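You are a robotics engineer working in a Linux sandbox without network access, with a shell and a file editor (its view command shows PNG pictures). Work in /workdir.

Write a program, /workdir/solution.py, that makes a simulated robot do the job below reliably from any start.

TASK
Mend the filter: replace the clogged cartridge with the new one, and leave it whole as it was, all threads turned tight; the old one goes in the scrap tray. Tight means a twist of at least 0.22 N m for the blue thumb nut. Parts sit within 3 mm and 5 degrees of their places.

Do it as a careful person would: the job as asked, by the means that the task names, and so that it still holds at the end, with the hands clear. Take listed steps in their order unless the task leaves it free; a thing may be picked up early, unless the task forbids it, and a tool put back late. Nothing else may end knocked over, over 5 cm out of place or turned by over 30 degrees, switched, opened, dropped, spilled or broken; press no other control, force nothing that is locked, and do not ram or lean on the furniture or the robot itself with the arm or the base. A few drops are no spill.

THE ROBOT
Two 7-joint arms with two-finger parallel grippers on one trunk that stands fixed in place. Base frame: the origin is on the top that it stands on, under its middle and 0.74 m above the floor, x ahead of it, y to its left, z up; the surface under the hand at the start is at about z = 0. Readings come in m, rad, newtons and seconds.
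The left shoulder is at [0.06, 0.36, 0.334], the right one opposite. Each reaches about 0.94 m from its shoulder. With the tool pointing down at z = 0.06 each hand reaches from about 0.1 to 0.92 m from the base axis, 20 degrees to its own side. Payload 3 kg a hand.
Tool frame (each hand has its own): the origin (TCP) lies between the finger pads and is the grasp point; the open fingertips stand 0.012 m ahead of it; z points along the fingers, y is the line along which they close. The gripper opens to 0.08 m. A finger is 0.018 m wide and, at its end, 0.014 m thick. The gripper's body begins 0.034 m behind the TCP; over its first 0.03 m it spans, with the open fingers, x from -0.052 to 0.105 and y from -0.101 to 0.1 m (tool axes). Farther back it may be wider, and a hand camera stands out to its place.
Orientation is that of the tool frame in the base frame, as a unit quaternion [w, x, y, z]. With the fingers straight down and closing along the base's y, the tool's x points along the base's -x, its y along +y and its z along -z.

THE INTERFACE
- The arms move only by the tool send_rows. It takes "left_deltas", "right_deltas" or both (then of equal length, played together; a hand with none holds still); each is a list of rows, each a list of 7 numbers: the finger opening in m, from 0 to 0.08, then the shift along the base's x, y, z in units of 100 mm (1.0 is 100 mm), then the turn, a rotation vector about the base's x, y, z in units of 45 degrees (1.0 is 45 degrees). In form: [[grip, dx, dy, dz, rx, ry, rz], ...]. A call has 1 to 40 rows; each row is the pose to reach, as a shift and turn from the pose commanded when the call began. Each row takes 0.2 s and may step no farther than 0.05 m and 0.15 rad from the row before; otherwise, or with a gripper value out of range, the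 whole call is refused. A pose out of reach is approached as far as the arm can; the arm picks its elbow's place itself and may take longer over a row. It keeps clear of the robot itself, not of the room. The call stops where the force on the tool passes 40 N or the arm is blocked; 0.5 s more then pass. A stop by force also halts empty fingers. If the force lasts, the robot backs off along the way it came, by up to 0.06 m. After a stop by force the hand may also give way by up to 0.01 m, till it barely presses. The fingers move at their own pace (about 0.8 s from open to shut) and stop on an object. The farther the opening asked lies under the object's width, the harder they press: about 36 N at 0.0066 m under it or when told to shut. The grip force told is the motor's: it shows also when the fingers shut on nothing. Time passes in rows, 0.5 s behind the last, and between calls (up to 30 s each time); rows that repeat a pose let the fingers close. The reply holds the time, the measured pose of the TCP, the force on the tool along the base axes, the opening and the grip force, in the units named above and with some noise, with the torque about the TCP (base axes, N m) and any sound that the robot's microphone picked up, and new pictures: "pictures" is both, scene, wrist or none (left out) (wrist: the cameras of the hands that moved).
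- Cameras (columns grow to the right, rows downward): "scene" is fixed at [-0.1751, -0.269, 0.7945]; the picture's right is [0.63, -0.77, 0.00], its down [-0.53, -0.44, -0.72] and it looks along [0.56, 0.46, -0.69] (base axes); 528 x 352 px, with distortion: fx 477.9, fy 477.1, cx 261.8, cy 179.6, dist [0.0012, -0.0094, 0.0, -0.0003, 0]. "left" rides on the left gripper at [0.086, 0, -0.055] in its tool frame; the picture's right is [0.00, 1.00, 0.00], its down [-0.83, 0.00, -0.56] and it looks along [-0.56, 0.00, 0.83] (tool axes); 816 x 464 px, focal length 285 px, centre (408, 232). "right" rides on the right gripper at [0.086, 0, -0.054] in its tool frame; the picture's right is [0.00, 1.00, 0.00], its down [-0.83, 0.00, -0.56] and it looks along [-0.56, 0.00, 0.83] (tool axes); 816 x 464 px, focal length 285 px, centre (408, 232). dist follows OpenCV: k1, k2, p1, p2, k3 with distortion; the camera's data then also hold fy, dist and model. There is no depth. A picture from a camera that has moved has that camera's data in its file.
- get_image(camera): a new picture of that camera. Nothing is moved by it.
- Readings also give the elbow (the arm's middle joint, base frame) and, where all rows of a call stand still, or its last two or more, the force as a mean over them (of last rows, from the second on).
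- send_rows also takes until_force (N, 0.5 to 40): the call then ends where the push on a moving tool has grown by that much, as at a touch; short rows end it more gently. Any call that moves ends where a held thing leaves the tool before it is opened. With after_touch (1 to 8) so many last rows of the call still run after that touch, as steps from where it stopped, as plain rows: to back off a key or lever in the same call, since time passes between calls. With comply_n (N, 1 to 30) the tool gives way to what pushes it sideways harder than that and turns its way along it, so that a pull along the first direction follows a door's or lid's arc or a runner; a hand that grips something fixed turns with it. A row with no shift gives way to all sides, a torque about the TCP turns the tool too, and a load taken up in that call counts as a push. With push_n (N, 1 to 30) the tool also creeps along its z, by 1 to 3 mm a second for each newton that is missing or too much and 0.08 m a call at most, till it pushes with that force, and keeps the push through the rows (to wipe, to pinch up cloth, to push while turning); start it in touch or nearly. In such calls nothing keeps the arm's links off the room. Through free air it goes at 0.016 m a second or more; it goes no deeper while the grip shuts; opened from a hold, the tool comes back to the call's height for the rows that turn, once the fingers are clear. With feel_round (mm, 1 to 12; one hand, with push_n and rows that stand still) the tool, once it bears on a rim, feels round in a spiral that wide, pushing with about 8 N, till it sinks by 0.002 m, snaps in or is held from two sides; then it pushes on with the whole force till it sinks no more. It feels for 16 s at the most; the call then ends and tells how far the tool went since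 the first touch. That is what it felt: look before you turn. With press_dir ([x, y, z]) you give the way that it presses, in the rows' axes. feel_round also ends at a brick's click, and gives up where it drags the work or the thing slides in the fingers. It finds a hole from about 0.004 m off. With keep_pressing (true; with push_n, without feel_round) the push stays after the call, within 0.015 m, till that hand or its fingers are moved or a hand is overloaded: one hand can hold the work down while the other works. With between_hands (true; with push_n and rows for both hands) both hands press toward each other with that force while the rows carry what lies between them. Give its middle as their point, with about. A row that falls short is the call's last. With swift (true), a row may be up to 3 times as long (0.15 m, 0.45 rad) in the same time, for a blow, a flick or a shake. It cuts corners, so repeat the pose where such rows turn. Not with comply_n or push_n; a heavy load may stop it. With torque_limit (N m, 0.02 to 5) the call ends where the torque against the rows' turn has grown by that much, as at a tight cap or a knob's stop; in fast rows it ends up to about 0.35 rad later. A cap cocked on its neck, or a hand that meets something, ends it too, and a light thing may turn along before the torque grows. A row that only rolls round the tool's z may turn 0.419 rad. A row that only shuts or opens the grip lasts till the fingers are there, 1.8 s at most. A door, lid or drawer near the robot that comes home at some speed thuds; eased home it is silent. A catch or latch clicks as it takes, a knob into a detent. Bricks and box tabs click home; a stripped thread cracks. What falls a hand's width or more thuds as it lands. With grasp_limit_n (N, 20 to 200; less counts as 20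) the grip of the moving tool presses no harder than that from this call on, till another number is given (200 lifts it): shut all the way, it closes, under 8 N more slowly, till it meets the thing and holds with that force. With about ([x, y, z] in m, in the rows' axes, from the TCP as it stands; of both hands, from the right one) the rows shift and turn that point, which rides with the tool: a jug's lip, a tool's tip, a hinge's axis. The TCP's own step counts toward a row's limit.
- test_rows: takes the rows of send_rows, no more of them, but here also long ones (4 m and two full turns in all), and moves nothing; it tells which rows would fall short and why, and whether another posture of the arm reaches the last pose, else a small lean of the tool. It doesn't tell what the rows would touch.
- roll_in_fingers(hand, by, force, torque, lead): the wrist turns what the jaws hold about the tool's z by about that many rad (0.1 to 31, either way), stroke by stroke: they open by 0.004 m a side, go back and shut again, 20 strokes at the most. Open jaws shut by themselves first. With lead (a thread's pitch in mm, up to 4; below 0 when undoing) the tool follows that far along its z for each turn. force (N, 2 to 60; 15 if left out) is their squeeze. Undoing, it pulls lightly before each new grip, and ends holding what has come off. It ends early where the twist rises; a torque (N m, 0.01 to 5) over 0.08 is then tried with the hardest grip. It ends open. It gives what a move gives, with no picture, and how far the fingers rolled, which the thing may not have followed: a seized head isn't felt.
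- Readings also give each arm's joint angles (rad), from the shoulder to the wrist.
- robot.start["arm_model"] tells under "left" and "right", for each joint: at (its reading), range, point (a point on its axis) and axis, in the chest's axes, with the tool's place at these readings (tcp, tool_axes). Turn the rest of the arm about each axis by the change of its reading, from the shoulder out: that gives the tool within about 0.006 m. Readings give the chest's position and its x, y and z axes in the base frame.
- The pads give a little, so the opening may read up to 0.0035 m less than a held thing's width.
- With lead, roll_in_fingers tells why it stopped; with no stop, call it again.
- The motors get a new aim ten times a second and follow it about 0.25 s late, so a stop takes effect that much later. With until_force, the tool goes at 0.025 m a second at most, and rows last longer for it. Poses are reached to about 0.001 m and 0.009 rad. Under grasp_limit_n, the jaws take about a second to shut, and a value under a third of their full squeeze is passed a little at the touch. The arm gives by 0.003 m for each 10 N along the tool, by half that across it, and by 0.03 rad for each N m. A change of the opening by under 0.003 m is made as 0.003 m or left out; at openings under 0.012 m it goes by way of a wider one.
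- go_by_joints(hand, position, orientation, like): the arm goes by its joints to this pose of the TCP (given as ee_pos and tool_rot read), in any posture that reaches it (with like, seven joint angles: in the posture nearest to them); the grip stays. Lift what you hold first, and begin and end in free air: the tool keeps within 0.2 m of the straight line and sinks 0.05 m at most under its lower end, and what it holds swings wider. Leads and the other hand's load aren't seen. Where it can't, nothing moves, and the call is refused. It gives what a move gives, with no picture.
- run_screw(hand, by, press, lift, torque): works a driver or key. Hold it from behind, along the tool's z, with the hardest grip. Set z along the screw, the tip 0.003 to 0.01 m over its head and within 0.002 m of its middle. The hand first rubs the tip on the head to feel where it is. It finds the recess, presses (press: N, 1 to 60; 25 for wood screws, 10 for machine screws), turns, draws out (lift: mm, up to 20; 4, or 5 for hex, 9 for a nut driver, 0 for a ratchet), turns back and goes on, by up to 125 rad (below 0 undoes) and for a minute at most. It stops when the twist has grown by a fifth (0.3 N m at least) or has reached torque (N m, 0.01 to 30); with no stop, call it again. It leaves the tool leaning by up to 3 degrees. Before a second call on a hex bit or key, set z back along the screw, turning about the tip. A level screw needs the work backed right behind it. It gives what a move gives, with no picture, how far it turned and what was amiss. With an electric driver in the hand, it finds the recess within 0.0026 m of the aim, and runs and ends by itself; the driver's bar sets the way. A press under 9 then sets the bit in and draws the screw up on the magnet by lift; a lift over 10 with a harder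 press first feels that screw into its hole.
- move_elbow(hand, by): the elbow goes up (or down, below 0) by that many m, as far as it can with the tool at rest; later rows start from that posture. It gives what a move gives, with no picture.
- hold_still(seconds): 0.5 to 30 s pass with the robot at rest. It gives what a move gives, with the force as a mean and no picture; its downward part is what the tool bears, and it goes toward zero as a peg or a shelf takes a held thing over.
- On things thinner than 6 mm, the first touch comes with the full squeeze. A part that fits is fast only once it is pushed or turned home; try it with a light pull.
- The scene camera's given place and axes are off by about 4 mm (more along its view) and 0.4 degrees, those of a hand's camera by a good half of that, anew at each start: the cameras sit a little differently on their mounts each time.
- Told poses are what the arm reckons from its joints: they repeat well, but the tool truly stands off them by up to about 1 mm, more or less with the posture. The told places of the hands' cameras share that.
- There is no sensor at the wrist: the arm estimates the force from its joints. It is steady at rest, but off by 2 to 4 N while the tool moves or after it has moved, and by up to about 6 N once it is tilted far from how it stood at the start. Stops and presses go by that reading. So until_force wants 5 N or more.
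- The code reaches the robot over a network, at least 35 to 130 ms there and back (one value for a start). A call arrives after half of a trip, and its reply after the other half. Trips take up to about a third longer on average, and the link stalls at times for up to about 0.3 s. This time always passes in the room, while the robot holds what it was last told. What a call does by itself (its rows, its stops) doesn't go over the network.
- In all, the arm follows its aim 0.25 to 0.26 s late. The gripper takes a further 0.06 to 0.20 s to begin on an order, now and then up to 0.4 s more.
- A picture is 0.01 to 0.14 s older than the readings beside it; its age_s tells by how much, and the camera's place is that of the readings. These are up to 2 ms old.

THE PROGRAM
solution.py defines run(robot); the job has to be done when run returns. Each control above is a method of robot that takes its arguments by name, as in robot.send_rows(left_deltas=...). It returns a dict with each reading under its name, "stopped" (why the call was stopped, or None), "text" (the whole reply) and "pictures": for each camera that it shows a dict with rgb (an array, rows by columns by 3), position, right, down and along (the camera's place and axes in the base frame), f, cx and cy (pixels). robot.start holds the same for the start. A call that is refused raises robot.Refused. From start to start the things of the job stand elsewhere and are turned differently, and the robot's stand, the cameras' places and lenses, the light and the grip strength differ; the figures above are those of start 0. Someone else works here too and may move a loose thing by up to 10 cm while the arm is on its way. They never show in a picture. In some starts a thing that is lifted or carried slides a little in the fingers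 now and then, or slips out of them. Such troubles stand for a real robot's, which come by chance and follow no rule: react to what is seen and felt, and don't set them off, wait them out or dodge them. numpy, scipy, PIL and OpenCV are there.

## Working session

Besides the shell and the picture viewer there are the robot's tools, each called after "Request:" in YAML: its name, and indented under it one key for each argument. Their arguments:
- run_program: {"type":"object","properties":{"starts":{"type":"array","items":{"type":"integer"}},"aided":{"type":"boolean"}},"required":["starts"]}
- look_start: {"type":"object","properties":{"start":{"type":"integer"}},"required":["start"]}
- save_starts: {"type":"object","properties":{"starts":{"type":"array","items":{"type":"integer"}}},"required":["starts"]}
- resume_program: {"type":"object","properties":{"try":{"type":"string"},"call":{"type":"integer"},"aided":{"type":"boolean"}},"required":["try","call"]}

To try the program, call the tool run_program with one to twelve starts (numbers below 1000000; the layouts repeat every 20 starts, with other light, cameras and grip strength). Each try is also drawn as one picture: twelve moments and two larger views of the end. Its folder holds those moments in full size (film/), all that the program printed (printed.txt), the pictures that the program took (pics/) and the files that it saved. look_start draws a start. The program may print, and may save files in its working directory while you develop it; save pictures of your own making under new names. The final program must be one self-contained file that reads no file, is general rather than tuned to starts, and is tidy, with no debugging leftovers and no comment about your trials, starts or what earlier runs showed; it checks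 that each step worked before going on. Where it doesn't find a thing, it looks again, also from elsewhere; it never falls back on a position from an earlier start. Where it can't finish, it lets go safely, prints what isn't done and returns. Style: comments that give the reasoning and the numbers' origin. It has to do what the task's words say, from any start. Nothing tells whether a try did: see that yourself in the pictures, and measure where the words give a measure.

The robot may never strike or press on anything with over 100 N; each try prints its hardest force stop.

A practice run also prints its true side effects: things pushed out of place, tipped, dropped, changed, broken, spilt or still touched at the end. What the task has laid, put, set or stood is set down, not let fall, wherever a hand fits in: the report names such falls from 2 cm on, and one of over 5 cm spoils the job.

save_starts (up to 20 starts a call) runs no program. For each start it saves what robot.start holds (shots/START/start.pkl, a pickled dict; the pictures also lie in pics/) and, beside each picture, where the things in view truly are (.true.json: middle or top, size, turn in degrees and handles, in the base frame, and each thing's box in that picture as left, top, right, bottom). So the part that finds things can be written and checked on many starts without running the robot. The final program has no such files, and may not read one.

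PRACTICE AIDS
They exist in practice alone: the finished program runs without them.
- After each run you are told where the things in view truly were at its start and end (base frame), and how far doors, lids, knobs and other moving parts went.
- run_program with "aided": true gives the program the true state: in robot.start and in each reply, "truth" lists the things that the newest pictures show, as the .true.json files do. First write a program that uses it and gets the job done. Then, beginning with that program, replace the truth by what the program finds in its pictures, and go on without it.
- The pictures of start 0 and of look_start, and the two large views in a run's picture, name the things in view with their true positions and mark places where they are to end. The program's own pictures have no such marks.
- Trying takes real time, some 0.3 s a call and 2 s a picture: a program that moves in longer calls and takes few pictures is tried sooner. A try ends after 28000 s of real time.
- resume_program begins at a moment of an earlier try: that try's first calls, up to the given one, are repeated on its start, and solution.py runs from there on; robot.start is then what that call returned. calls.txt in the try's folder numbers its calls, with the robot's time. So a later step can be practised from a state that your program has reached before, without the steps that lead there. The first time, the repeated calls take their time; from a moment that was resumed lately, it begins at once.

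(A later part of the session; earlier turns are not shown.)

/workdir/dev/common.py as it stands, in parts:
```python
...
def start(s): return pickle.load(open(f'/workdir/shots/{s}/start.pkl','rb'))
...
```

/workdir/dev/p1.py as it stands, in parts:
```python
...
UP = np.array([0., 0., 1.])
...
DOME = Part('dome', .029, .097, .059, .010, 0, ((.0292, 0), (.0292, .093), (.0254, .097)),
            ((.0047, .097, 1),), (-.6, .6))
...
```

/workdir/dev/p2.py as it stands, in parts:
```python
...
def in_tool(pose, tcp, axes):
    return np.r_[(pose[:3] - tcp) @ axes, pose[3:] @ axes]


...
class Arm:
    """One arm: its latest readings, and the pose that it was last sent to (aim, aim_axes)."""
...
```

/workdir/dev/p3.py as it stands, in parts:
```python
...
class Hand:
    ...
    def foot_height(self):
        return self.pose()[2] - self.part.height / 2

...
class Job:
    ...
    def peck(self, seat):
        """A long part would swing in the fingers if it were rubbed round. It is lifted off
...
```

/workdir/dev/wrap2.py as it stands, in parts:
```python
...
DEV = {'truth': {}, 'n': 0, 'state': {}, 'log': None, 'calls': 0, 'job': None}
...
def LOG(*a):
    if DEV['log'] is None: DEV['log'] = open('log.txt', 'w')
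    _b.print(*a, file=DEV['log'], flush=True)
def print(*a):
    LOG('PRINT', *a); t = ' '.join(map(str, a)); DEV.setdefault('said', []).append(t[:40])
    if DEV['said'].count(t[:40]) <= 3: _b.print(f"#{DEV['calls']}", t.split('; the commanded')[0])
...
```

```bash
cd /workdir; ls runs/041_start114/pics | grep png | tr '\n' ' '; echo; grep get_image runs/041_start114/calls.txt | tr '\n' ';'; echo; cat dev/vt.py | head -40; cat dev/lg.sh; cat dev/mk.sh; cat dev/wrap2.py
```

```text
000_left.png 000_right.png 000_scene.png 007_right.png 010_right.png 014_right.png 016_right.png 018_right.png 021_right.png 024_right.png 027_right.png 029_right.png 032_right.png 040_right.png 091_right.png 100_right.png 102_right.png 106_right.png 108_right.png 114_right.png 122_right.png 124_right.png 129_right.png 131_right.png 137_right.png 141_right.png 143_right.png 145_right.png 148_right.png 150_right.png 152_right.png 154_right.png 156_right.png 160_right.png 162_right.png 166_right.png 169_right.png 174_right.png 182_right.png 184_right.png 189_right.png 191_right.png 196_right.png 207_right.png 209_right.png 213_right.png 215_right.png 221_right.png 231_right.png 233_right.png 237_right.png 239_right.png 245_right.png 251_right.png 302_right.png 308_right.png 325_right.png 327_right.png 331_right.png 333_right.png 339_right.png 345_right.png 352_right.png 360_right.png 485_right.png 487_right.png 489_right.png 
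6 10.7 s get_image;8 18.6 s get_image;11 25.2 s get_image;13 26.7 s get_image;15 30.2 s get_image;17 33.7 s get_image;19 36.6 s get_image;21 43.2 s get_image;23 47.1 s get_image;25 51.5 s get_image;32 59.0 s get_image;71 139.7 s get_image;78 157.6 s get_image;80 159.8 s get_image;84 162.8 s get_image;86 165.3 s get_image;91 172.4 s get_image;98 187.1 s get_image;100 189.4 s get_image;104 192.7 s get_image;106 195.1 s get_image;111 201.6 s get_image;115 205.8 s get_image;117 208.2 s get_image;119 211.6 s get_image;121 213.3 s get_image;123 215.2 s get_image;125 218.2 s get_image;127 220.5 s get_image;129 224.4 s get_image;132 229.4 s get_image;134 232.0 s get_image;138 236.9 s get_image;140 239.4 s get_image;145 246.3 s get_image;152 262.1 s get_image;154 265.6 s get_image;158 272.4 s get_image;160 274.7 s get_image;165 282.3 s get_image;174 299.3 s get_image;176 301.4 s get_image;180 310.2 s get_image;182 312.7 s get_image;187 319.3 s get_image;196 333.6 s get_image;198 335.6 s get_image;202 340.8 s get_image;204 343.3 s get_image;209 350.5 s get_image;215 362.8 s get_image;263 410.6 s get_image;269 422.9 s get_image;285 438.3 s get_image;287 440.3 s get_image;291 448.6 s get_image;293 450.9 s get_image;298 458.1 s get_image;304 463.9 s get_image;311 477.4 s get_image;318 484.5 s get_image;438 643.7 s get_image;440 646.1 s get_image;442 647.4 s get_image;
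import sys,time; sys.path.insert(0,'/workdir/dev')
from common import *
exec(open('/workdir/dev/p1.py').read()+open('/workdir/dev/p2.py').read()+open('/workdir/dev/p3.py').read())
PARTS=dict(nut=NUT,dome=DOME,plate=PLATE,old=OLD,new=NEW)
BYNAME={p.name:p for p in PARTS.values()}; SHORT={p.name:k for k,p in PARTS.items()}
def tool(s):
    r=s['r']; return np.array(r['right_ee_pos']),Rotation.from_quat(np.roll(r['right_tool_rot'],-1)).as_matrix()
def mkview(s,mount=None):
    j=s.get('job')
    if mount is None: mount=j['mount'] if j else np.zeros(6)
    return View(s['pic'],tool(s)[0],s['r']['right_gripper_width']+(.005 if j and j['held'] else 0),mount)
def draw(v,models,box=None,k=3):
    im=cv2.resize(v.picture['rgb'],None,fx=k,fy=k,interpolation=cv2.INTER_CUBIC); allp=[]
    for i,(P,T,W) in enumerate(models):
        uv=v.pixels(P)[W]; allp.append(uv)
        for p in uv:
            ok=v.free[v.cells(p)]
            cv2.circle(im,tuple(int(q) for q in ((p+.5)*k-.5)*16),14,[(0,255,0),(255,0,0),(255,255,0)][i%3] if ok else (255,0,255),-1,cv2.LINE_AA,4)
    if box is None:
        a=np.vstack(allp); lo=np.maximum(a.min(0)-12,0).astype(int); hi=(a.max(0)+12).astype(int); box=(*lo,*hi)
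    return im[box[1]*k:box[3]*k,box[0]*k:box[2]*k]
def place(t,off=0): 
    return np.r_[t['centre'][:2],(np.radians(t['yaw']+off)+np.pi/2)%np.pi-np.pi/2]
def allshots(pat,runs='014'):
    for f in sorted(glob.glob(f'/workdir/runs/{runs}{"" if "start" in runs else "*"}/shot_{pat}.pkl')):
        yield dict(pickle.load(open(f,'rb')),name=f.split('/')[-2]+'/'+os.path.basename(f)[5:8])
def shot(run,n):
    f=glob.glob(f'/workdir/runs/{run}/shot_{n:03d}_*.pkl')[0]; return dict(pickle.load(open(f,'rb')),name=f'{run}/{n}')
#!/bin/sh
# usage: lg.sh run from to
awk -v a=$2 -v b=$3 '{ if (match($0, /^  #[0-9]+/)) { n = substr($0, 4, RLENGTH-3)+0 } if (n>=a && n<=b) print }' runs/$1/log.txt | sed -e 's/stopped in row/row/; s/ (right hand)//; s/^ *//; s/, /,/g' | cut -c1-${4:-210}
cat dev/p1.py dev/p2.py dev/p3.py dev/wrap2.py $@ > solution.py; python -c "import solution"


# ---- development wrapper (never part of the final file) ----
import pickle as _pk, time as _tm, traceback as _tb, sys as _sys, builtins as _b
_run = run
_T0 = _tm.time()
DEV = {'truth': {}, 'n': 0, 'state': {}, 'log': None, 'calls': 0, 'job': None}
_SHORT = {'blue thumb nut': 'nut', 'filter dome': 'dome', 'pressure plate': 'plate', 'clogged cartridge': 'old', 'new cartridge': 'new', 'filter head': 'head', 'scrap tray': 'tray', 'filter board': 'board'}
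def LOG(*a):
    if DEV['log'] is None: DEV['log'] = open('log.txt', 'w')
    _b.print(*a, file=DEV['log'], flush=True)
def print(*a):
    LOG('PRINT', *a); t = ' '.join(map(str, a)); DEV.setdefault('said', []).append(t[:40])
    if DEV['said'].count(t[:40]) <= 3: _b.print(f"#{DEV['calls']}", t.split('; the commanded')[0])
def _who(depth):
    fr = _sys._getframe(depth); who = []
    while fr and fr.f_code.co_name not in ('run', 'step'):
        who.append(fr.f_code.co_name); fr = fr.f_back
    return who
_refine = refine
def refine(views, model, guess, spread, *a, **k):
    x, q = _refine(views, model, guess, spread, *a, **k); w = _who(2)
    if w and w[0] not in ('<listcomp>', 'best_fit', 'candidates'):
        LOG(f"      fit {'<'.join(w[:3])} q={q:.2f} x={np.round(x[:3] * 1000, 1).tolist()} {np.round(x[3:], 3).tolist()} d={np.round((x - guess)[:3] * 1000, 1).tolist()}")
    return x, q
_best = best_fit
def best_fit(views, model, guesses, spread):
    x, q = _best(views, model, guesses, spread)
    if x is not None: LOG(f"      best {'<'.join(_who(2)[:3])} q={q:.2f} x={np.round(x[:3] * 1000, 1).tolist()} {np.round(x[3:], 3).tolist()} d={np.round((x - guesses[0])[:3] * 1000, 1).tolist()}")
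    return x, q
_init = Job.__init__
def _init2(self, robot): _init(self, robot); DEV['job'] = self
Job.__init__ = _init2
def _snapshot():
    j = DEV['job']
    if j is None: return None
    b = j.bench
    return dict(board=b.board, tray=b.tray, head=b.head, stack=[p.name for p in b.stack], poses={p.name: v.copy() for p, v in b.poses.items()}, mount=j.eyes.mount, held=j.hand.part and j.hand.part.name, hold=j.hand.hold, sound=j.sound, missing={p.name: v for p, v in j.missing.items()}, grip=j.arm.grip)
class _Spy:
    def __init__(s, robot):
        s.r = robot; s.start = robot.start; s.Refused = robot.Refused; s.told = {}
        s.eat(robot.start)
    def eat(s, r):
        DEV['state'].update({k: v for k, v in r.items() if k not in ('pictures', 'arm_model', 'truth')})
        out = []
        for t in r.get('truth', []) or []:
            n = _SHORT.get(t['name'])
            if n and 'centre' in t:
                DEV['truth'][n] = t
                o = s.told.get(n)
                if o is not None and (np.abs(np.array(o['centre']) - t['centre']).max() > .0015 or abs(o['tilt'] - t['tilt']) > 1.5 or (n in ('head', 'tray') and abs(o['yaw'] - t['yaw']) > 1.5)):
                    out.append(f"{n}={t['centre']} tilt {t['tilt']} yaw {t['yaw']}"); s.told[n] = t
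                elif o is None: s.told[n] = t
        return out
    def __getattr__(s, name):
        f = getattr(s.r, name)
        def call(**kw):
            who = [w for w in _who(2) if w not in ('send', 'move', 'look')]
            try: r = f(**kw)
            except s.Refused as e:
                print('   REFUSED', name, e); raise
            DEV['calls'] += 1
            ch = s.eat(r); S = DEV['state']
            if name == 'get_image':
                DEV['n'] += 1; cam = kw['camera']
                _pk.dump({'pic': r['pictures'][cam], 'r': dict(S), 'truth': dict(DEV['truth']), 'cam': cam, 'call': DEV['calls'], 'job': _snapshot()}, open(f"shot_{DEV['n']:03d}_{'-'.join(who[:3])}.pkl", 'wb'))
                LOG(f"  #{DEV['calls']} shot {DEV['n']} {'<'.join(who[:4])}", *(['||'] + ch if ch else []))
                return r
            h = 'left' if 'left_deltas' in kw or kw.get('hand') == 'left' else 'right'
            ex = [l.split('; the commanded')[0] for l in r['text'].split('\n') if not l.startswith(('left_', 'right_', 'chest', 't:', 'stops so far', 'head pan', 'left joints', 'right joints'))]
            q = S[h + '_joint angles']
            LOG(f"  #{DEV['calls']} t={S['t']:.0f}/{_tm.time() - _T0:.0f} {h[0]} {'<'.join(who[:4])} p={np.round(np.array(S[h + '_ee_pos']) * 1000, 1).tolist()} F={[float(f) for f in S[h + '_contact_force']]} Tz={S[h + '_torque'][2]} w={S[h + '_gripper_width']} q4={q[3]:.2f} q7={q[6]:.2f} q3={q[2]:.1f} ey={S[h + '_elbow'][1]:.2f}", *ex, *(['||'] + ch if ch else []))
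            return r
        return call
def run(robot):
    try: _run(_Spy(robot))
    except Exception: print('CRASH', _tb.format_exc()[-900:])
    _b.print(f"t={DEV['state']['t']:.0f} real={_tm.time() - _T0:.0f} calls={DEV['calls']}")
```

```bash
cd /workdir; cat dev/x_resume.py; sed -n 296,330p runs/041_start114/calls.txt | tr '\n' ';'; echo; sed -n 331,444p runs/041_start114/calls.txt | awk '{printf "%s:%s ", $1,$2}'; echo; for s in 112 113 115 116 117 118 119 120 121 122 123; do grep get_image runs/041_start$s/calls.txt | tail -4 | head -2 | awk '{printf "%s(%s) ", $1,$2}'; echo; done
```

```text
# ---- resume helper (development only) ----
_STATES = {274: [], 310: [], 360: [NEW], 333: [], 616: [], 437: [NEW, PLATE, DOME]}
_init3 = Job.__init__
def _init4(self, robot):
    _init3(self, robot)
    stack = _STATES[min(_STATES, key=lambda t: abs(t - robot.start['t']))]
    self.bench.stack = list(stack)
    self.sound = sum(a is b for a, b in zip(stack, WHOLE[:2])) if stack[:1] == [NEW] else 0
    self.missing = {p: None for p in (NEW, OLD, PLATE, NUT, DOME) if p not in stack}
Job.__init__ = _init4
296 456.2 s send_rows;297 458.0 s send_rows;298 458.1 s get_image;299 459.1 s send_rows;300 459.9 s send_rows;301 461.1 s send_rows;302 462.2 s send_rows;303 463.8 s send_rows;304 463.9 s get_image;305 465.5 s send_rows;306 467.2 s send_rows;307 468.2 s send_rows;308 469.2 s send_rows;309 473.3 s send_rows;310 477.3 s send_rows;311 477.4 s get_image;312 478.3 s send_rows;313 479.1 s send_rows;314 480.3 s send_rows;315 482.1 s send_rows;316 483.2 s send_rows;317 484.4 s send_rows;318 484.5 s get_image;319 485.7 s send_rows;320 488.9 s send_rows;321 489.9 s send_rows;322 493.1 s send_rows;323 494.8 s send_rows;324 497.9 s send_rows;325 498.9 s send_rows;326 502.1 s send_rows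;327 503.6 s send_rows;328 506.8 s send_rows;329 507.7 s send_rows;330 510.9 s send_rows;
331:512.6 332:515.8 333:516.8 334:520.0 335:521.5 336:525.1 337:526.3 338:529.5 339:531.0 340:532.3 341:533.3 342:534.1 343:535.7 344:537.1 345:537.9 346:538.7 347:539.5 348:540.3 349:541.0 350:541.8 351:542.6 352:543.4 353:544.2 354:545.0 355:545.7 356:546.5 357:547.3 358:548.7 359:550.9 360:552.4 361:553.6 362:554.6 363:555.4 364:557.0 365:558.6 366:559.4 367:560.2 368:561.0 369:561.8 370:562.5 371:563.3 372:564.1 373:564.9 374:565.7 375:566.4 376:567.2 377:568.0 378:568.8 379:569.8 380:571.9 381:573.1 382:575.0 383:576.0 384:576.8 385:578.1 386:579.6 387:580.4 388:581.2 389:582.0 390:582.7 391:583.5 392:584.3 393:585.1 394:585.9 395:586.6 396:587.4 397:588.2 398:589.0 399:589.8 400:590.7 401:592.9 402:594.4 403:597.2 404:598.2 405:599.0 406:600.1 407:601.8 408:602.6 409:603.4 410:604.2 411:605.0 412:605.7 413:606.5 414:608.0 415:608.8 416:609.6 417:610.4 418:611.2 419:611.9 420:612.7 421:614.5 422:616.6 423:617.8 424:628.5 425:629.9 426:630.6 427:632.8 428:633.8 429:634.6 430:635.4 431:636.1 432:636.9 433:637.7 434:638.5 435:639.5 436:640.5 437:643.6 438:643.7 439:646.0 440:646.1 441:647.3 442:647.4 443:648.2 444:649.8 
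271(442.8) 310(528.0) 
245(404.5) 286(489.8) 
239(396.0) 316(514.6) 
244(421.4) 307(532.0) 
266(436.0) 329(541.5) 
293(459.3) 336(549.4) 
244(448.0) 283(534.5) 
250(430.6) 289(515.5) 
266(425.6) 346(547.4) 
243(417.8) 285(502.5) 
279(450.2) 318(529.7) 
```

```bash
cd /workdir; python - <<'E'
import cv2,numpy as np
n=['245','251','302','308','325','339','345','352','360']
ims=[cv2.imread(f'runs/041_start114/pics/{k}_right.png') for k in n]
ims=[cv2.putText(cv2.resize(i[:,108:708],(480,371)),k,(5,25),0,.8,(0,255,255),2) for i,k in zip(ims,n)]
cv2.imwrite('dev/o.png',np.vstack([np.hstack(ims[i:i+3]) for i in (0,3,6)]))
E
```

```text
(no output)
```

View /workdir/dev/o.png

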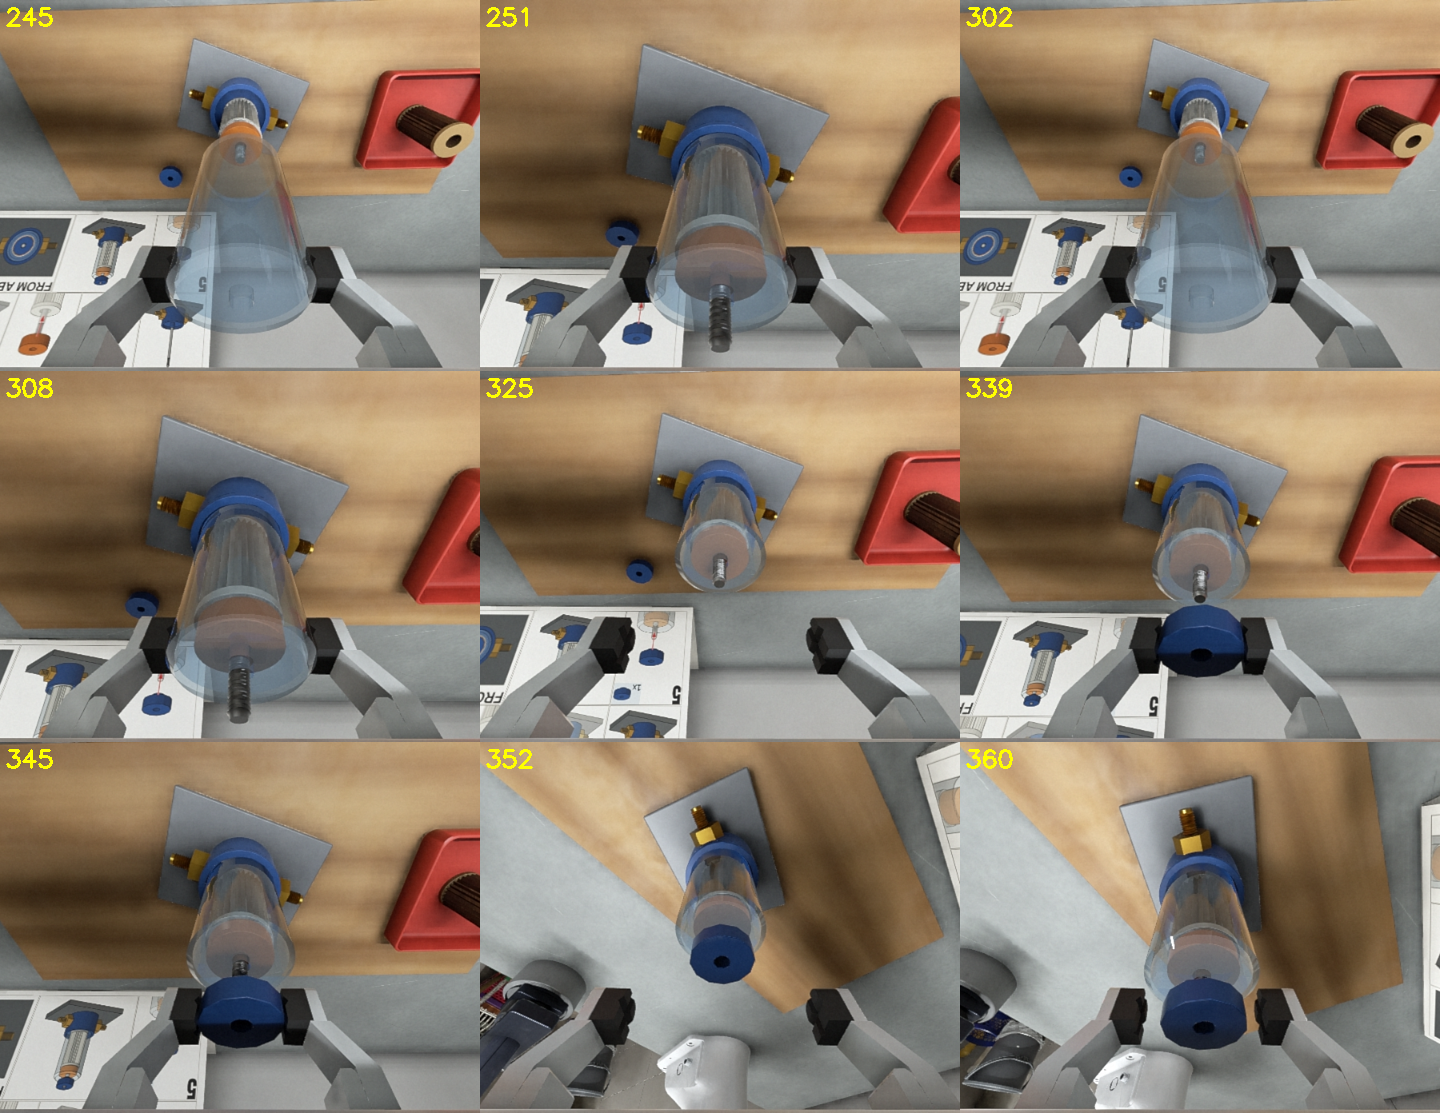

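```bash
cd /workdir; cat > solution.py <<'E'
def run(robot):
    print(robot.start['t'], [l for l in robot.start['text'].split('\n') if not l.startswith(('left_', 'chest'))])
    r = robot.hold_still(seconds=.5)
    print([l for l in r['text'].split('\n') if 'stop' in l])
E
sed -n 209,285p runs/041_start114/calls.txt | awk '{printf "%s:%s ", $1,$2}'; grep -h "stops so far" -r runs/*/printed.txt | head -3
```

```text
209:350.5 210:351.5 211:355.9 212:357.1 213:358.2 214:362.7 215:362.8 216:363.8 217:364.6 218:365.8 219:366.6 220:367.4 221:368.9 222:369.7 223:370.5 224:371.9 225:372.7 226:373.5 227:374.9 228:375.6 229:376.4 230:377.9 231:378.6 232:379.4 233:380.9 234:381.7 235:382.5 236:383.8 237:384.6 238:385.4 239:386.7 240:387.5 241:388.3 242:389.6 243:390.4 244:391.2 245:392.6 246:393.4 247:394.2 248:395.7 249:396.5 250:397.2 251:398.8 252:399.6 253:400.3 254:401.7 255:402.5 256:403.3 257:404.7 258:405.5 259:406.3 260:407.6 261:409.6 262:410.6 263:410.6 264:411.7 265:416.1 266:417.3 267:418.5 268:422.9 269:422.9 270:423.9 271:424.7 272:426.1 273:426.9 274:427.7 275:428.8 276:429.6 277:430.4 278:431.8 279:432.6 280:433.4 281:435.1 282:436.1 283:437.2 284:438.2 285:438.3 stops so far: 1
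stops so far: 1
dict_keys(['stopped', 'text', 't', 'left_ee_pos', 'left_tool_rot', 'left_contact_force', 'left_torque', 'left_gripper_width', 'left_grasp_force', 'left_joint angles', 'left_elbow', 'right_ee_pos', 'right_tool_rot', 'right_contact_force', 'right_torque', 'right_gripper_width', 'right_grasp_force', 'right_joint angles', 'right_elbow', 'chest position', 'chest axes', 'truth', 'pictures', 'arm_model', "right joints allow a turn about the tool's z of", 'the right forearm leant on something, up to 35 N', 'stops so far', 'stopped in row 8 (right hand)', "left joints allow a turn about the tool's z of", 'taken'])
```

Request:
resume_program:
  try: "041_start114"
  call: 317

```text
start 114: the program ran to its end; ended at 486 s after 1 calls; force stops 3, the hardest at 40 N; side effects: none; picture: runs/042_start114/film.png
truly, at the start (base frame, m): filter head middle [0.353, -0.024, 0.092], turned -108.0 degrees; new cartridge middle [0.398, -0.231, 0.048], turned -171.0 degrees; pressure plate middle [0.353, -0.024, 0.143], turned -108.0 degrees; filter dome middle [0.353, -0.024, 0.108], turned -108.0 degrees; blue thumb nut middle [0.353, -0.024, 0.164], turned -108.0 degrees; clogged cartridge middle [0.353, -0.024, 0.098], turned -108.0 degrees; scrap tray top [0.374, 0.219, 0.013], turned 92.0 degrees; filter leaflet middle [0.648, -0.279, 0.133], turned -90.0 degrees; scrap tray middle [0.374, 0.219, 0.024], turned -88.0 degrees
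truly, at the end (base frame, m): filter head middle [0.353, -0.024, 0.092], turned -108.0 degrees; new cartridge middle [0.353, -0.024, 0.098], turned -171.0 degrees; pressure plate middle [0.353, -0.024, 0.143], turned -97.0 degrees; filter dome middle [0.352, -0.023, 0.108], turned -106.0 degrees; blue thumb nut middle [0.353, -0.024, 0.171], turned -6.0 degrees; clogged cartridge middle [0.373, 0.217, 0.052], turned -107.0 degrees; scrap tray top [0.375, 0.219, 0.013], turned 92.0 degrees; filter board middle [0.381, -0.006, 0.005], turned -88.0 degrees; scrap tray middle [0.375, 0.219, 0.024], turned -88.0 degrees; folded orange t-shirt middle [0.351, 0.64, 0.031], turned -89.0 degrees; folded orange t-shirt middle [0.361, 0.644, 0.01], turned -91.0 degrees; peg tin middle [0.606, 0.75, 0.028], turned 90.0 degrees; filter leaflet middle [0.648, -0.279, 0.133], turned -90.0 degrees; teal peg middle [0.607, 0.655, 0.008], turned -96.0 degrees; black peg middle [0.607, 0.59, 0.008], turned -82.0 degrees
484.4 ['t: 484.4', 'right_ee_pos: [0.3521, -0.022, 0.1773]', 'right_tool_rot: [0.002, 0.866, 0.5, 0.001]', 'right_contact_force: [2.1, -1.4, 1.8]', 'right_torque: [0.31, 0.27, 0.23]', 'right_gripper_width: 0.05', 'right_grasp_force: 0.1', 'right_joint angles: [0.805, -0.033, 0.054, 2.567, -0.002, 0.607, -3.328]', 'right_elbow: [0.1069, -0.3051, 0.6529]', "right joints allow a turn about the tool's z of: [5.411, -0.175]", 'stops so far: 3, the hardest at 40 N']
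['stops so far: 3, the hardest at 40 N']
```

Request:
resume_program:
  try: "041_start114"
  call: 214

```text
start 114: the program ran to its end; ended at 364 s after 1 calls; force stops 0; side effects: wf dome is still touched; picture: runs/043_start114/film.png
truly, at the start (base frame, m): filter head middle [0.353, -0.024, 0.092], turned -108.0 degrees; new cartridge middle [0.398, -0.231, 0.048], turned -171.0 degrees; pressure plate middle [0.353, -0.024, 0.143], turned -108.0 degrees; filter dome middle [0.353, -0.024, 0.108], turned -108.0 degrees; blue thumb nut middle [0.353, -0.024, 0.164], turned -108.0 degrees; clogged cartridge middle [0.353, -0.024, 0.098], turned -108.0 degrees; scrap tray top [0.374, 0.219, 0.013], turned 92.0 degrees; filter leaflet middle [0.648, -0.279, 0.133], turned -90.0 degrees; scrap tray middle [0.374, 0.219, 0.024], turned -88.0 degrees
truly, at the end (base frame, m): filter head middle [0.353, -0.024, 0.092], turned -108.0 degrees; new cartridge middle [0.353, -0.024, 0.098], turned -171.0 degrees; pressure plate middle [0.353, -0.024, 0.143], turned -97.0 degrees; filter dome middle [0.354, -0.024, 0.111], turned -107.0 degrees; blue thumb nut middle [0.466, -0.135, 0.017], turned -21.0 degrees; clogged cartridge middle [0.373, 0.216, 0.052], turned -107.0 degrees; scrap tray top [0.374, 0.219, 0.013], turned 92.0 degrees; filter board middle [0.381, -0.006, 0.005], turned -88.0 degrees; scrap tray middle [0.374, 0.219, 0.024], turned -88.0 degrees; folded orange t-shirt middle [0.351, 0.64, 0.031], turned -89.0 degrees; folded orange t-shirt middle [0.361, 0.644, 0.01], turned -91.0 degrees; filter leaflet middle [0.648, -0.279, 0.133], turned -90.0 degrees; peg tin middle [0.606, 0.75, 0.028], turned 90.0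 degrees; teal peg middle [0.607, 0.655, 0.008], turned -96.0 degrees; black peg middle [0.607, 0.59, 0.008], turned -82.0 degrees
362.7 ['t: 362.7', 'right_ee_pos: [0.3535, -0.0232, 0.149]', 'right_tool_rot: [0.003, -0.003, 1.0, 0.0]', 'right_contact_force: [-0.3, -2.2, 0.0]', 'right_torque: [0.19, 0.06, 0.11]', 'right_gripper_width: 0.0572', 'right_grasp_force: 35.0', 'right_joint angles: [0.632, 0.038, 0.22, 2.58, -0.023, 0.522, 0.866]', 'right_elbow: [0.1239, -0.2911, 0.6469]', "right joints allow a turn about the tool's z of: [1.222, -4.538]", "stopped in row 19 (right hand): the force on the tool changed by as much as was asked; the commanded pose now lies on the row's line, as far along as the tool got"]
[]
```

```bash
cd /workdir; cat solution.py; cmp <(cat dev/p1.py dev/p2.py dev/p3.py) dev/keep_041_clean.py && cmp dev/keep_041_clean.py runs/041_start114/solution.py && echo "validated copy intact"; ls runs | tail -4
```

```text
def run(robot):
    print(robot.start['t'], [l for l in robot.start['text'].split('\n') if not l.startswith(('left_', 'chest'))])
    r = robot.hold_still(seconds=.5)
    print([l for l in r['text'].split('\n') if 'stop' in l])
validated copy intact
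041_start122
041_start123
042_start114
043_start114
```

Request:
resume_program:
  try: "041_start114"
  call: 262

```text
start 114: the program ran to its end; ended at 412 s after 1 calls; force stops 1, the hardest at 40 N; side effects: wf dome is still touched; picture: runs/044_start114/film.png
truly, at the start (base frame, m): filter head middle [0.353, -0.024, 0.092], turned -108.0 degrees; new cartridge middle [0.398, -0.231, 0.048], turned -171.0 degrees; pressure plate middle [0.353, -0.024, 0.143], turned -108.0 degrees; filter dome middle [0.353, -0.024, 0.108], turned -108.0 degrees; blue thumb nut middle [0.353, -0.024, 0.164], turned -108.0 degrees; clogged cartridge middle [0.353, -0.024, 0.098], turned -108.0 degrees; scrap tray top [0.374, 0.219, 0.013], turned 92.0 degrees; filter leaflet middle [0.648, -0.279, 0.133], turned -90.0 degrees; scrap tray middle [0.374, 0.219, 0.024], turned -88.0 degrees
truly, at the end (base frame, m): filter head middle [0.353, -0.024, 0.092], turned -108.0 degrees; new cartridge middle [0.353, -0.024, 0.098], turned -171.0 degrees; pressure plate middle [0.353, -0.024, 0.143], turned -97.0 degrees; filter dome middle [0.353, -0.023, 0.237], turned -107.0 degrees; blue thumb nut middle [0.466, -0.135, 0.017], turned -21.0 degrees; clogged cartridge middle [0.373, 0.217, 0.052], turned -107.0 degrees; scrap tray top [0.374, 0.219, 0.013], turned 92.0 degrees; filter board middle [0.381, -0.006, 0.005], turned -88.0 degrees; folded orange t-shirt middle [0.351, 0.64, 0.031], turned -89.0 degrees; folded orange t-shirt middle [0.361, 0.644, 0.01], turned -91.0 degrees; scrap tray middle [0.374, 0.219, 0.024], turned -88.0 degrees; peg tin middle [0.606, 0.75, 0.028], turned 90.0 degrees; teal peg middle [0.607, 0.655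, 0.008], turned -96.0 degrees; black peg middle [0.607, 0.59, 0.008], turned -82.0 degrees; filter leaflet middle [0.648, -0.279, 0.133], turned -90.0 degrees
410.6 ['t: 410.6', 'right_ee_pos: [0.3533, -0.0231, 0.2754]', 'right_tool_rot: [0.003, 0.002, 1.0, 0.0]', 'right_contact_force: [1.2, -2.4, -0.9]', 'right_torque: [0.5, -0.13, 0.14]', 'right_gripper_width: 0.0572', 'right_grasp_force: 34.9', 'right_joint angles: [0.625, -0.236, 0.229, 2.484, 0.065, 0.887, 0.808]', 'right_elbow: [0.0519, -0.3421, 0.6599]', "right joints allow a turn about the tool's z of: [1.92, -4.538]", 'stops so far: 1, the hardest at 40 N']
['stops so far: 1, the hardest at 40 N']
```

```bash
cd /workdir; cat > dev/x_peck.py <<'E'


# ---- replay of a peck from a resumed moment (development only) ----
def _run(robot):
    job = Job(robot); arm = job.arm; arm.grip = 0.
    T = DEV['truth']
    robot.get_image(camera='right')
    LOG('truth', {k: (T[k]['centre'], T[k]['tilt']) for k in ('dome', 'head', 'plate', 'new') if k in T})
    job.hand.part = DOME
    job.hand.hold = in_tool(np.r_[T['dome']['centre'][:2], T['dome']['centre'][2] + .0003, UP], arm.tcp, arm.axes)
    send = Arm.send
    def send2(self, *a, **k):
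        r = send(self, *a, **k)
        LOG('      aim', np.round(self.aim * 1000, 1).tolist(), 'gap', round((job.hand.foot_height() - DOME.seat) * 1000, 1), 'T', self.torque.tolist())
        if k: robot.get_image(camera='right'); LOG('      dome', T['dome']['centre'], T['dome']['tilt'], 'head', T['head']['centre'])
        return r
    Arm.send = send2
    print('peck ->', job.peck(DOME.seat))
E
sh dev/mk.sh dev/x_peck.py; rm -rf __pycache__
```

```text
(no output)
```

Request:
resume_program:
  try: "041_start114"
  call: 214
  aided: true

```text
start 114: the program ran to its end; ended at 375 s after 17 calls; force stops 0; side effects: wf dome is still touched; picture: runs/045_start114/film.png
truly, at the start (base frame, m): filter head middle [0.353, -0.024, 0.092], turned -108.0 degrees; new cartridge middle [0.398, -0.231, 0.048], turned -171.0 degrees; pressure plate middle [0.353, -0.024, 0.143], turned -108.0 degrees; filter dome middle [0.353, -0.024, 0.108], turned -108.0 degrees; blue thumb nut middle [0.353, -0.024, 0.164], turned -108.0 degrees; clogged cartridge middle [0.353, -0.024, 0.098], turned -108.0 degrees; scrap tray top [0.374, 0.219, 0.013], turned 92.0 degrees; filter leaflet middle [0.648, -0.279, 0.133], turned -90.0 degrees; scrap tray middle [0.374, 0.219, 0.024], turned -88.0 degrees
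truly, at the end (base frame, m): filter head middle [0.353, -0.024, 0.092], turned -108.0 degrees; new cartridge middle [0.353, -0.024, 0.098], turned -171.0 degrees; pressure plate middle [0.353, -0.024, 0.143], turned -97.0 degrees; filter dome middle [0.352, -0.023, 0.108], turned -107.0 degrees; blue thumb nut middle [0.466, -0.135, 0.017], turned -21.0 degrees; clogged cartridge middle [0.373, 0.216, 0.052], turned -107.0 degrees; scrap tray top [0.374, 0.219, 0.013], turned 92.0 degrees; filter board middle [0.381, -0.006, 0.005], turned -88.0 degrees; scrap tray middle [0.374, 0.219, 0.024], turned -88.0 degrees; folded orange t-shirt middle [0.351, 0.64, 0.031], turned -89.0 degrees; folded orange t-shirt middle [0.361, 0.644, 0.01], turned -91.0 degrees; filter leaflet middle [0.648, -0.279, 0.133], turned -90.0 degrees; peg tin middle [0.606, 0.75, 0.028], turned 90.0 degrees; teal peg middle [0.607, 0.655, 0.008], turned -96.0 degrees; black peg middle [0.607, 0.59, 0.008], turned -82.0 degrees
#17 peck -> True
t=375 real=39 calls=17
```

```bash
cd /workdir; cp dev/keep_041_clean.py solution.py; d=$(ls -d runs/*_start114 | tail -1); echo $d; cut -c1-260 $d/log.txt | grep -v shot | head -120
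```

```text
runs/045_start114
truth {'dome': ([0.354, -0.024, 0.111], 0), 'head': ([0.353, -0.024, 0.092], 0), 'plate': ([0.353, -0.024, 0.143], 0), 'new': ([0.353, -0.024, 0.098], 0)}
  #2 t=364/9 r send2<go<peck<_run p=[353.1, -23.4, 151.2] F=[0.8, -1.5, -1.5] Tz=-0.02 w=0.0572 q4=2.58 q7=0.86 q3=0.2 ey=-0.29 || dome=[0.353, -0.024, 0.113] tilt 0 yaw -107.0
      aim [353.5, -23.2, 151.0] gap 6.0 T [0.19, 0.06, -0.02]
  #3 t=364/11 r send2<go<peck<_run p=[353.7, -23.0, 150.7] F=[-0.8, -1.6, -1.7] Tz=0.03 w=0.0572 q4=2.58 q7=0.86 q3=0.2 ey=-0.29
      aim [354.6, -23.2, 151.0] gap 5.5 T [0.21, 0.03, 0.03]
  #4 t=366/15 r send2<sink<peck<_run p=[353.9, -23.5, 149.1] F=[-0.2, -1.6, -0.3] Tz=-0.07 w=0.0572 q4=2.58 q7=0.87 q3=0.2 ey=-0.29 stopped in row 4 (right hand): the force on the tool changed by as much as was asked || dome=[0.354, -0.024, 0.111] tilt 0 yaw -
      aim [354.6, -23.2, 149.1] gap 3.9 T [0.18, 0.03, -0.07]
      dome [0.354, -0.024, 0.111] 0 head [0.353, -0.024, 0.092]
  #6 t=366/17 r send2<go<peck<_run p=[353.8, -23.6, 150.9] F=[0.2, -1.1, -1.9] Tz=-0.08 w=0.0572 q4=2.58 q7=0.86 q3=0.2 ey=-0.29
      aim [354.6, -23.2, 151.1] gap 5.7 T [0.18, 0.04, -0.08]
  #7 t=367/19 r send2<go<peck<_run p=[353.6, -23.0, 150.3] F=[-1.4, -3.9, -1.2] Tz=-0.03 w=0.0572 q4=2.58 q7=0.87 q3=0.2 ey=-0.29
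      aim [354.0, -22.2, 151.0] gap 5.1 T [0.23, -0.05, -0.03]
  #8 t=369/23 r send2<sink<peck<_run p=[353.4, -22.9, 149.2] F=[-0.1, -1.4, -0.3] Tz=-0.01 w=0.0572 q4=2.58 q7=0.87 q3=0.2 ey=-0.29 stopped in row 4 (right hand): the force on the tool changed by as much as was asked
      aim [354.0, -22.2, 149.2] gap 4.0 T [0.18, -0.05, -0.01]
      dome [0.353, -0.023, 0.111] 0 head [0.353, -0.024, 0.092]
  #10 t=370/25 r send2<go<peck<_run p=[353.5, -22.7, 150.9] F=[0.1, -1.0, -1.5] Tz=0.05 w=0.0572 q4=2.58 q7=0.87 q3=0.2 ey=-0.29
      aim [354.0, -22.2, 151.2] gap 5.7 T [0.1, -0.1, 0.05]
  #11 t=370/27 r send2<go<peck<_run p=[353.1, -22.4, 150.6] F=[0.2, -3.6, -1.3] Tz=0.01 w=0.0572 q4=2.58 q7=0.87 q3=0.2 ey=-0.29
      aim [353.0, -22.2, 151.0] gap 5.4 T [0.17, -0.12, 0.01]
  #12 t=372/31 r send2<sink<peck<_run p=[353.1, -22.4, 149.2] F=[-0.5, -1.8, -0.2] Tz=0.02 w=0.0572 q4=2.58 q7=0.87 q3=0.2 ey=-0.29 stopped in row 4 (right hand): the force on the tool changed by as much as was asked
      aim [353.0, -22.2, 149.2] gap 4.0 T [0.18, -0.13, 0.02]
      dome [0.353, -0.023, 0.111] 0 head [0.353, -0.024, 0.092]
  #14 t=372/33 r send2<go<peck<_run p=[353.3, -22.7, 150.9] F=[-0.1, -1.6, -1.8] Tz=-0.08 w=0.0572 q4=2.58 q7=0.87 q3=0.2 ey=-0.29
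      aim [353.0, -22.2, 151.2] gap 5.7 T [0.33, -0.12, -0.08]
  #15 t=373/35 r send2<go<peck<_run p=[352.2, -23.0, 150.6] F=[0.4, -1.2, -2.1] Tz=-0.11 w=0.0572 q4=2.58 q7=0.87 q3=0.2 ey=-0.29 || dome=[0.352, -0.024, 0.112] tilt 0 yaw -107.0
      aim [352.4, -23.2, 151.0] gap 5.4 T [0.35, -0.04, -0.11]
  #16 t=375/39 r send2<sink<peck<_run p=[352.7, -22.9, 146.2] F=[0.2, -2.0, -0.2] Tz=0.08 w=0.0572 q4=2.58 q7=0.87 q3=0.2 ey=-0.29 stopped in row 6 (right hand): the force on the tool changed by as much as was asked || dome=[0.352, -0.023, 0.108] tilt 0 yaw -1
      aim [352.4, -23.2, 146.2] gap 1.0 T [0.32, 0.02, 0.08]
      dome [0.352, -0.023, 0.108] 0 head [0.353, -0.024, 0.092]
PRINT peck -> True
```

```bash
cd /workdir; cat > dev/probe.py <<'E'
def run(robot):
    print([l for l in robot.start['text'].split('\n') if not l.startswith(('left_', 'chest', 'right joints'))])
E
cp dev/probe.py solution.py
```

```text
(no output)
```

Request:
resume_program:
  try: "041_start114"
  call: 281

```text
start 114: the program ran to its end; ended at 435 s after 0 calls; force stops 2, the hardest at 40 N; side effects: wf dome is still touched; picture: runs/046_start114/film.png
truly, at the start (base frame, m): filter head middle [0.353, -0.024, 0.092], turned -108.0 degrees; new cartridge middle [0.398, -0.231, 0.048], turned -171.0 degrees; pressure plate middle [0.353, -0.024, 0.143], turned -108.0 degrees; filter dome middle [0.353, -0.024, 0.108], turned -108.0 degrees; blue thumb nut middle [0.353, -0.024, 0.164], turned -108.0 degrees; clogged cartridge middle [0.353, -0.024, 0.098], turned -108.0 degrees; scrap tray top [0.374, 0.219, 0.013], turned 92.0 degrees; filter leaflet middle [0.648, -0.279, 0.133], turned -90.0 degrees; scrap tray middle [0.374, 0.219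, 0.024], turned -88.0 degrees
truly, at the end (base frame, m): filter head middle [0.353, -0.024, 0.092], turned -108.0 degrees; new cartridge middle [0.353, -0.024, 0.098], turned -171.0 degrees; pressure plate middle [0.353, -0.024, 0.143], turned -97.0 degrees; filter dome middle [0.352, -0.023, 0.108], turned -106.0 degrees; blue thumb nut middle [0.466, -0.135, 0.017], turned -21.0 degrees; clogged cartridge middle [0.373, 0.217, 0.052], turned -107.0 degrees; scrap tray top [0.375, 0.219, 0.013], turned 92.0 degrees; filter board middle [0.381, -0.006, 0.005], turned -88.0 degrees; scrap tray middle [0.375, 0.219, 0.024], turned -88.0 degrees; folded orange t-shirt middle [0.351, 0.64, 0.031], turned -89.0 degrees; folded orange t-shirt middle [0.361, 0.644, 0.01], turned -91.0 degrees; filter leaflet middle [0.648, -0.279, 0.133], turned -90.0 degrees; peg tin middle [0.606, 0.75, 0.028], turned 90.0 degrees; teal peg middle [0.607, 0.655, 0.008], turned -96.0 degrees; black peg middle [0.607, 0.59, 0.008], turned -82.0 degrees
['t: 435.1', 'right_ee_pos: [0.3522, -0.023, 0.1461]', 'right_tool_rot: [0.003, -0.003, 1.0, 0.0]', 'right_contact_force: [1.2, -1.9, 1.6]', 'right_torque: [0.25, 0.07, 0.12]', 'right_gripper_width: 0.0572', 'right_grasp_force: 35.0', 'right_joint angles: [0.602, 0.045, 0.251, 2.581, -0.03, 0.513, 0.873]', 'right_elbow: [0.1259, -0.2901, 0.6459]', 'stops so far: 3, the hardest at 40 N', 'stopped in row 6 (right hand): the force on the tool passed its limit at 40 N (the readings are from after the stop); the commanded pose is now the measured one']
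```

Request:
resume_program:
  try: "041_start114"
  call: 239

```text
start 114: the program ran to its end; ended at 387 s after 0 calls; force stops 1, the hardest at 40 N; side effects: wf dome is still touched; picture: runs/047_start114/film.png
truly, at the start (base frame, m): filter head middle [0.353, -0.024, 0.092], turned -108.0 degrees; new cartridge middle [0.398, -0.231, 0.048], turned -171.0 degrees; pressure plate middle [0.353, -0.024, 0.143], turned -108.0 degrees; filter dome middle [0.353, -0.024, 0.108], turned -108.0 degrees; blue thumb nut middle [0.353, -0.024, 0.164], turned -108.0 degrees; clogged cartridge middle [0.353, -0.024, 0.098], turned -108.0 degrees; scrap tray top [0.374, 0.219, 0.013], turned 92.0 degrees; filter leaflet middle [0.648, -0.279, 0.133], turned -90.0 degrees; scrap tray middle [0.374, 0.219, 0.024], turned -88.0 degrees
truly, at the end (base frame, m): filter head middle [0.353, -0.024, 0.092], turned -108.0 degrees; new cartridge middle [0.353, -0.024, 0.098], turned -171.0 degrees; pressure plate middle [0.353, -0.024, 0.143], turned -97.0 degrees; filter dome middle [0.354, -0.023, 0.111], turned -107.0 degrees; blue thumb nut middle [0.466, -0.135, 0.017], turned -21.0 degrees; clogged cartridge middle [0.373, 0.217, 0.052], turned -107.0 degrees; scrap tray top [0.375, 0.219, 0.013], turned 92.0 degrees; filter board middle [0.381, -0.006, 0.005], turned -88.0 degrees; scrap tray middle [0.375, 0.219, 0.024], turned -88.0 degrees; folded orange t-shirt middle [0.351, 0.64, 0.031], turned -89.0 degrees; folded orange t-shirt middle [0.361, 0.644, 0.01], turned -91.0 degrees; filter leaflet middle [0.648, -0.279, 0.133], turned -90.0 degrees; peg tin middle [0.606, 0.75, 0.028], turned 90.0 degrees; teal peg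 middle [0.607, 0.655, 0.008], turned -96.0 degrees; black peg middle [0.607, 0.59, 0.008], turned -82.0 degrees
['t: 386.7', 'right_ee_pos: [0.3538, -0.023, 0.149]', 'right_tool_rot: [0.003, 0.002, 1.0, 0.0]', 'right_contact_force: [-1.6, -4.8, 2.2]', 'right_torque: [0.28, 0.16, 0.14]', 'right_gripper_width: 0.0572', 'right_grasp_force: 34.9', 'right_joint angles: [0.627, 0.038, 0.225, 2.578, -0.024, 0.524, 0.874]', 'right_elbow: [0.1239, -0.2911, 0.6469]', 'stops so far: 1, the hardest at 40 N', "stopped in row 4 (right hand): the force on the tool changed by as much as was asked; the commanded pose now lies on the row's line, as far along as the tool got"]
```

```bash
cd /workdir; cp dev/keep_041_clean.py solution.py
```

```text
(no output)
```

```bash
cd /workdir; cat > dev/sheet.py <<'E'
import cv2,numpy as np,glob,sys,os
run,a,b=sys.argv[1],int(sys.argv[2]),int(sys.argv[3])
fs=sorted(glob.glob(f'/workdir/runs/{run}/pics/*_right.png'))[a:b]
ims=[cv2.putText(cv2.resize(cv2.imread(f)[:,108:708],(228,176),interpolation=cv2.INTER_AREA),f'{i+a}',(3,16),0,.55,(0,255,255),2) for i,f in enumerate(fs)]
while len(ims)%8: ims.append(ims[0]*0)
cv2.imwrite(sys.argv[4],np.vstack([np.hstack(ims[i:i+8]) for i in range(0,len(ims),8)]))
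E
python dev/sheet.py 041_start112 11 67 dev/a.png; python dev/sheet.py 041_start121 11 75 dev/b.png; for s in 112 114 117 118 121; do ls runs/041_start$s/pics/*_right.png | wc -l; done
```

```text
67
65
65
68
62
```

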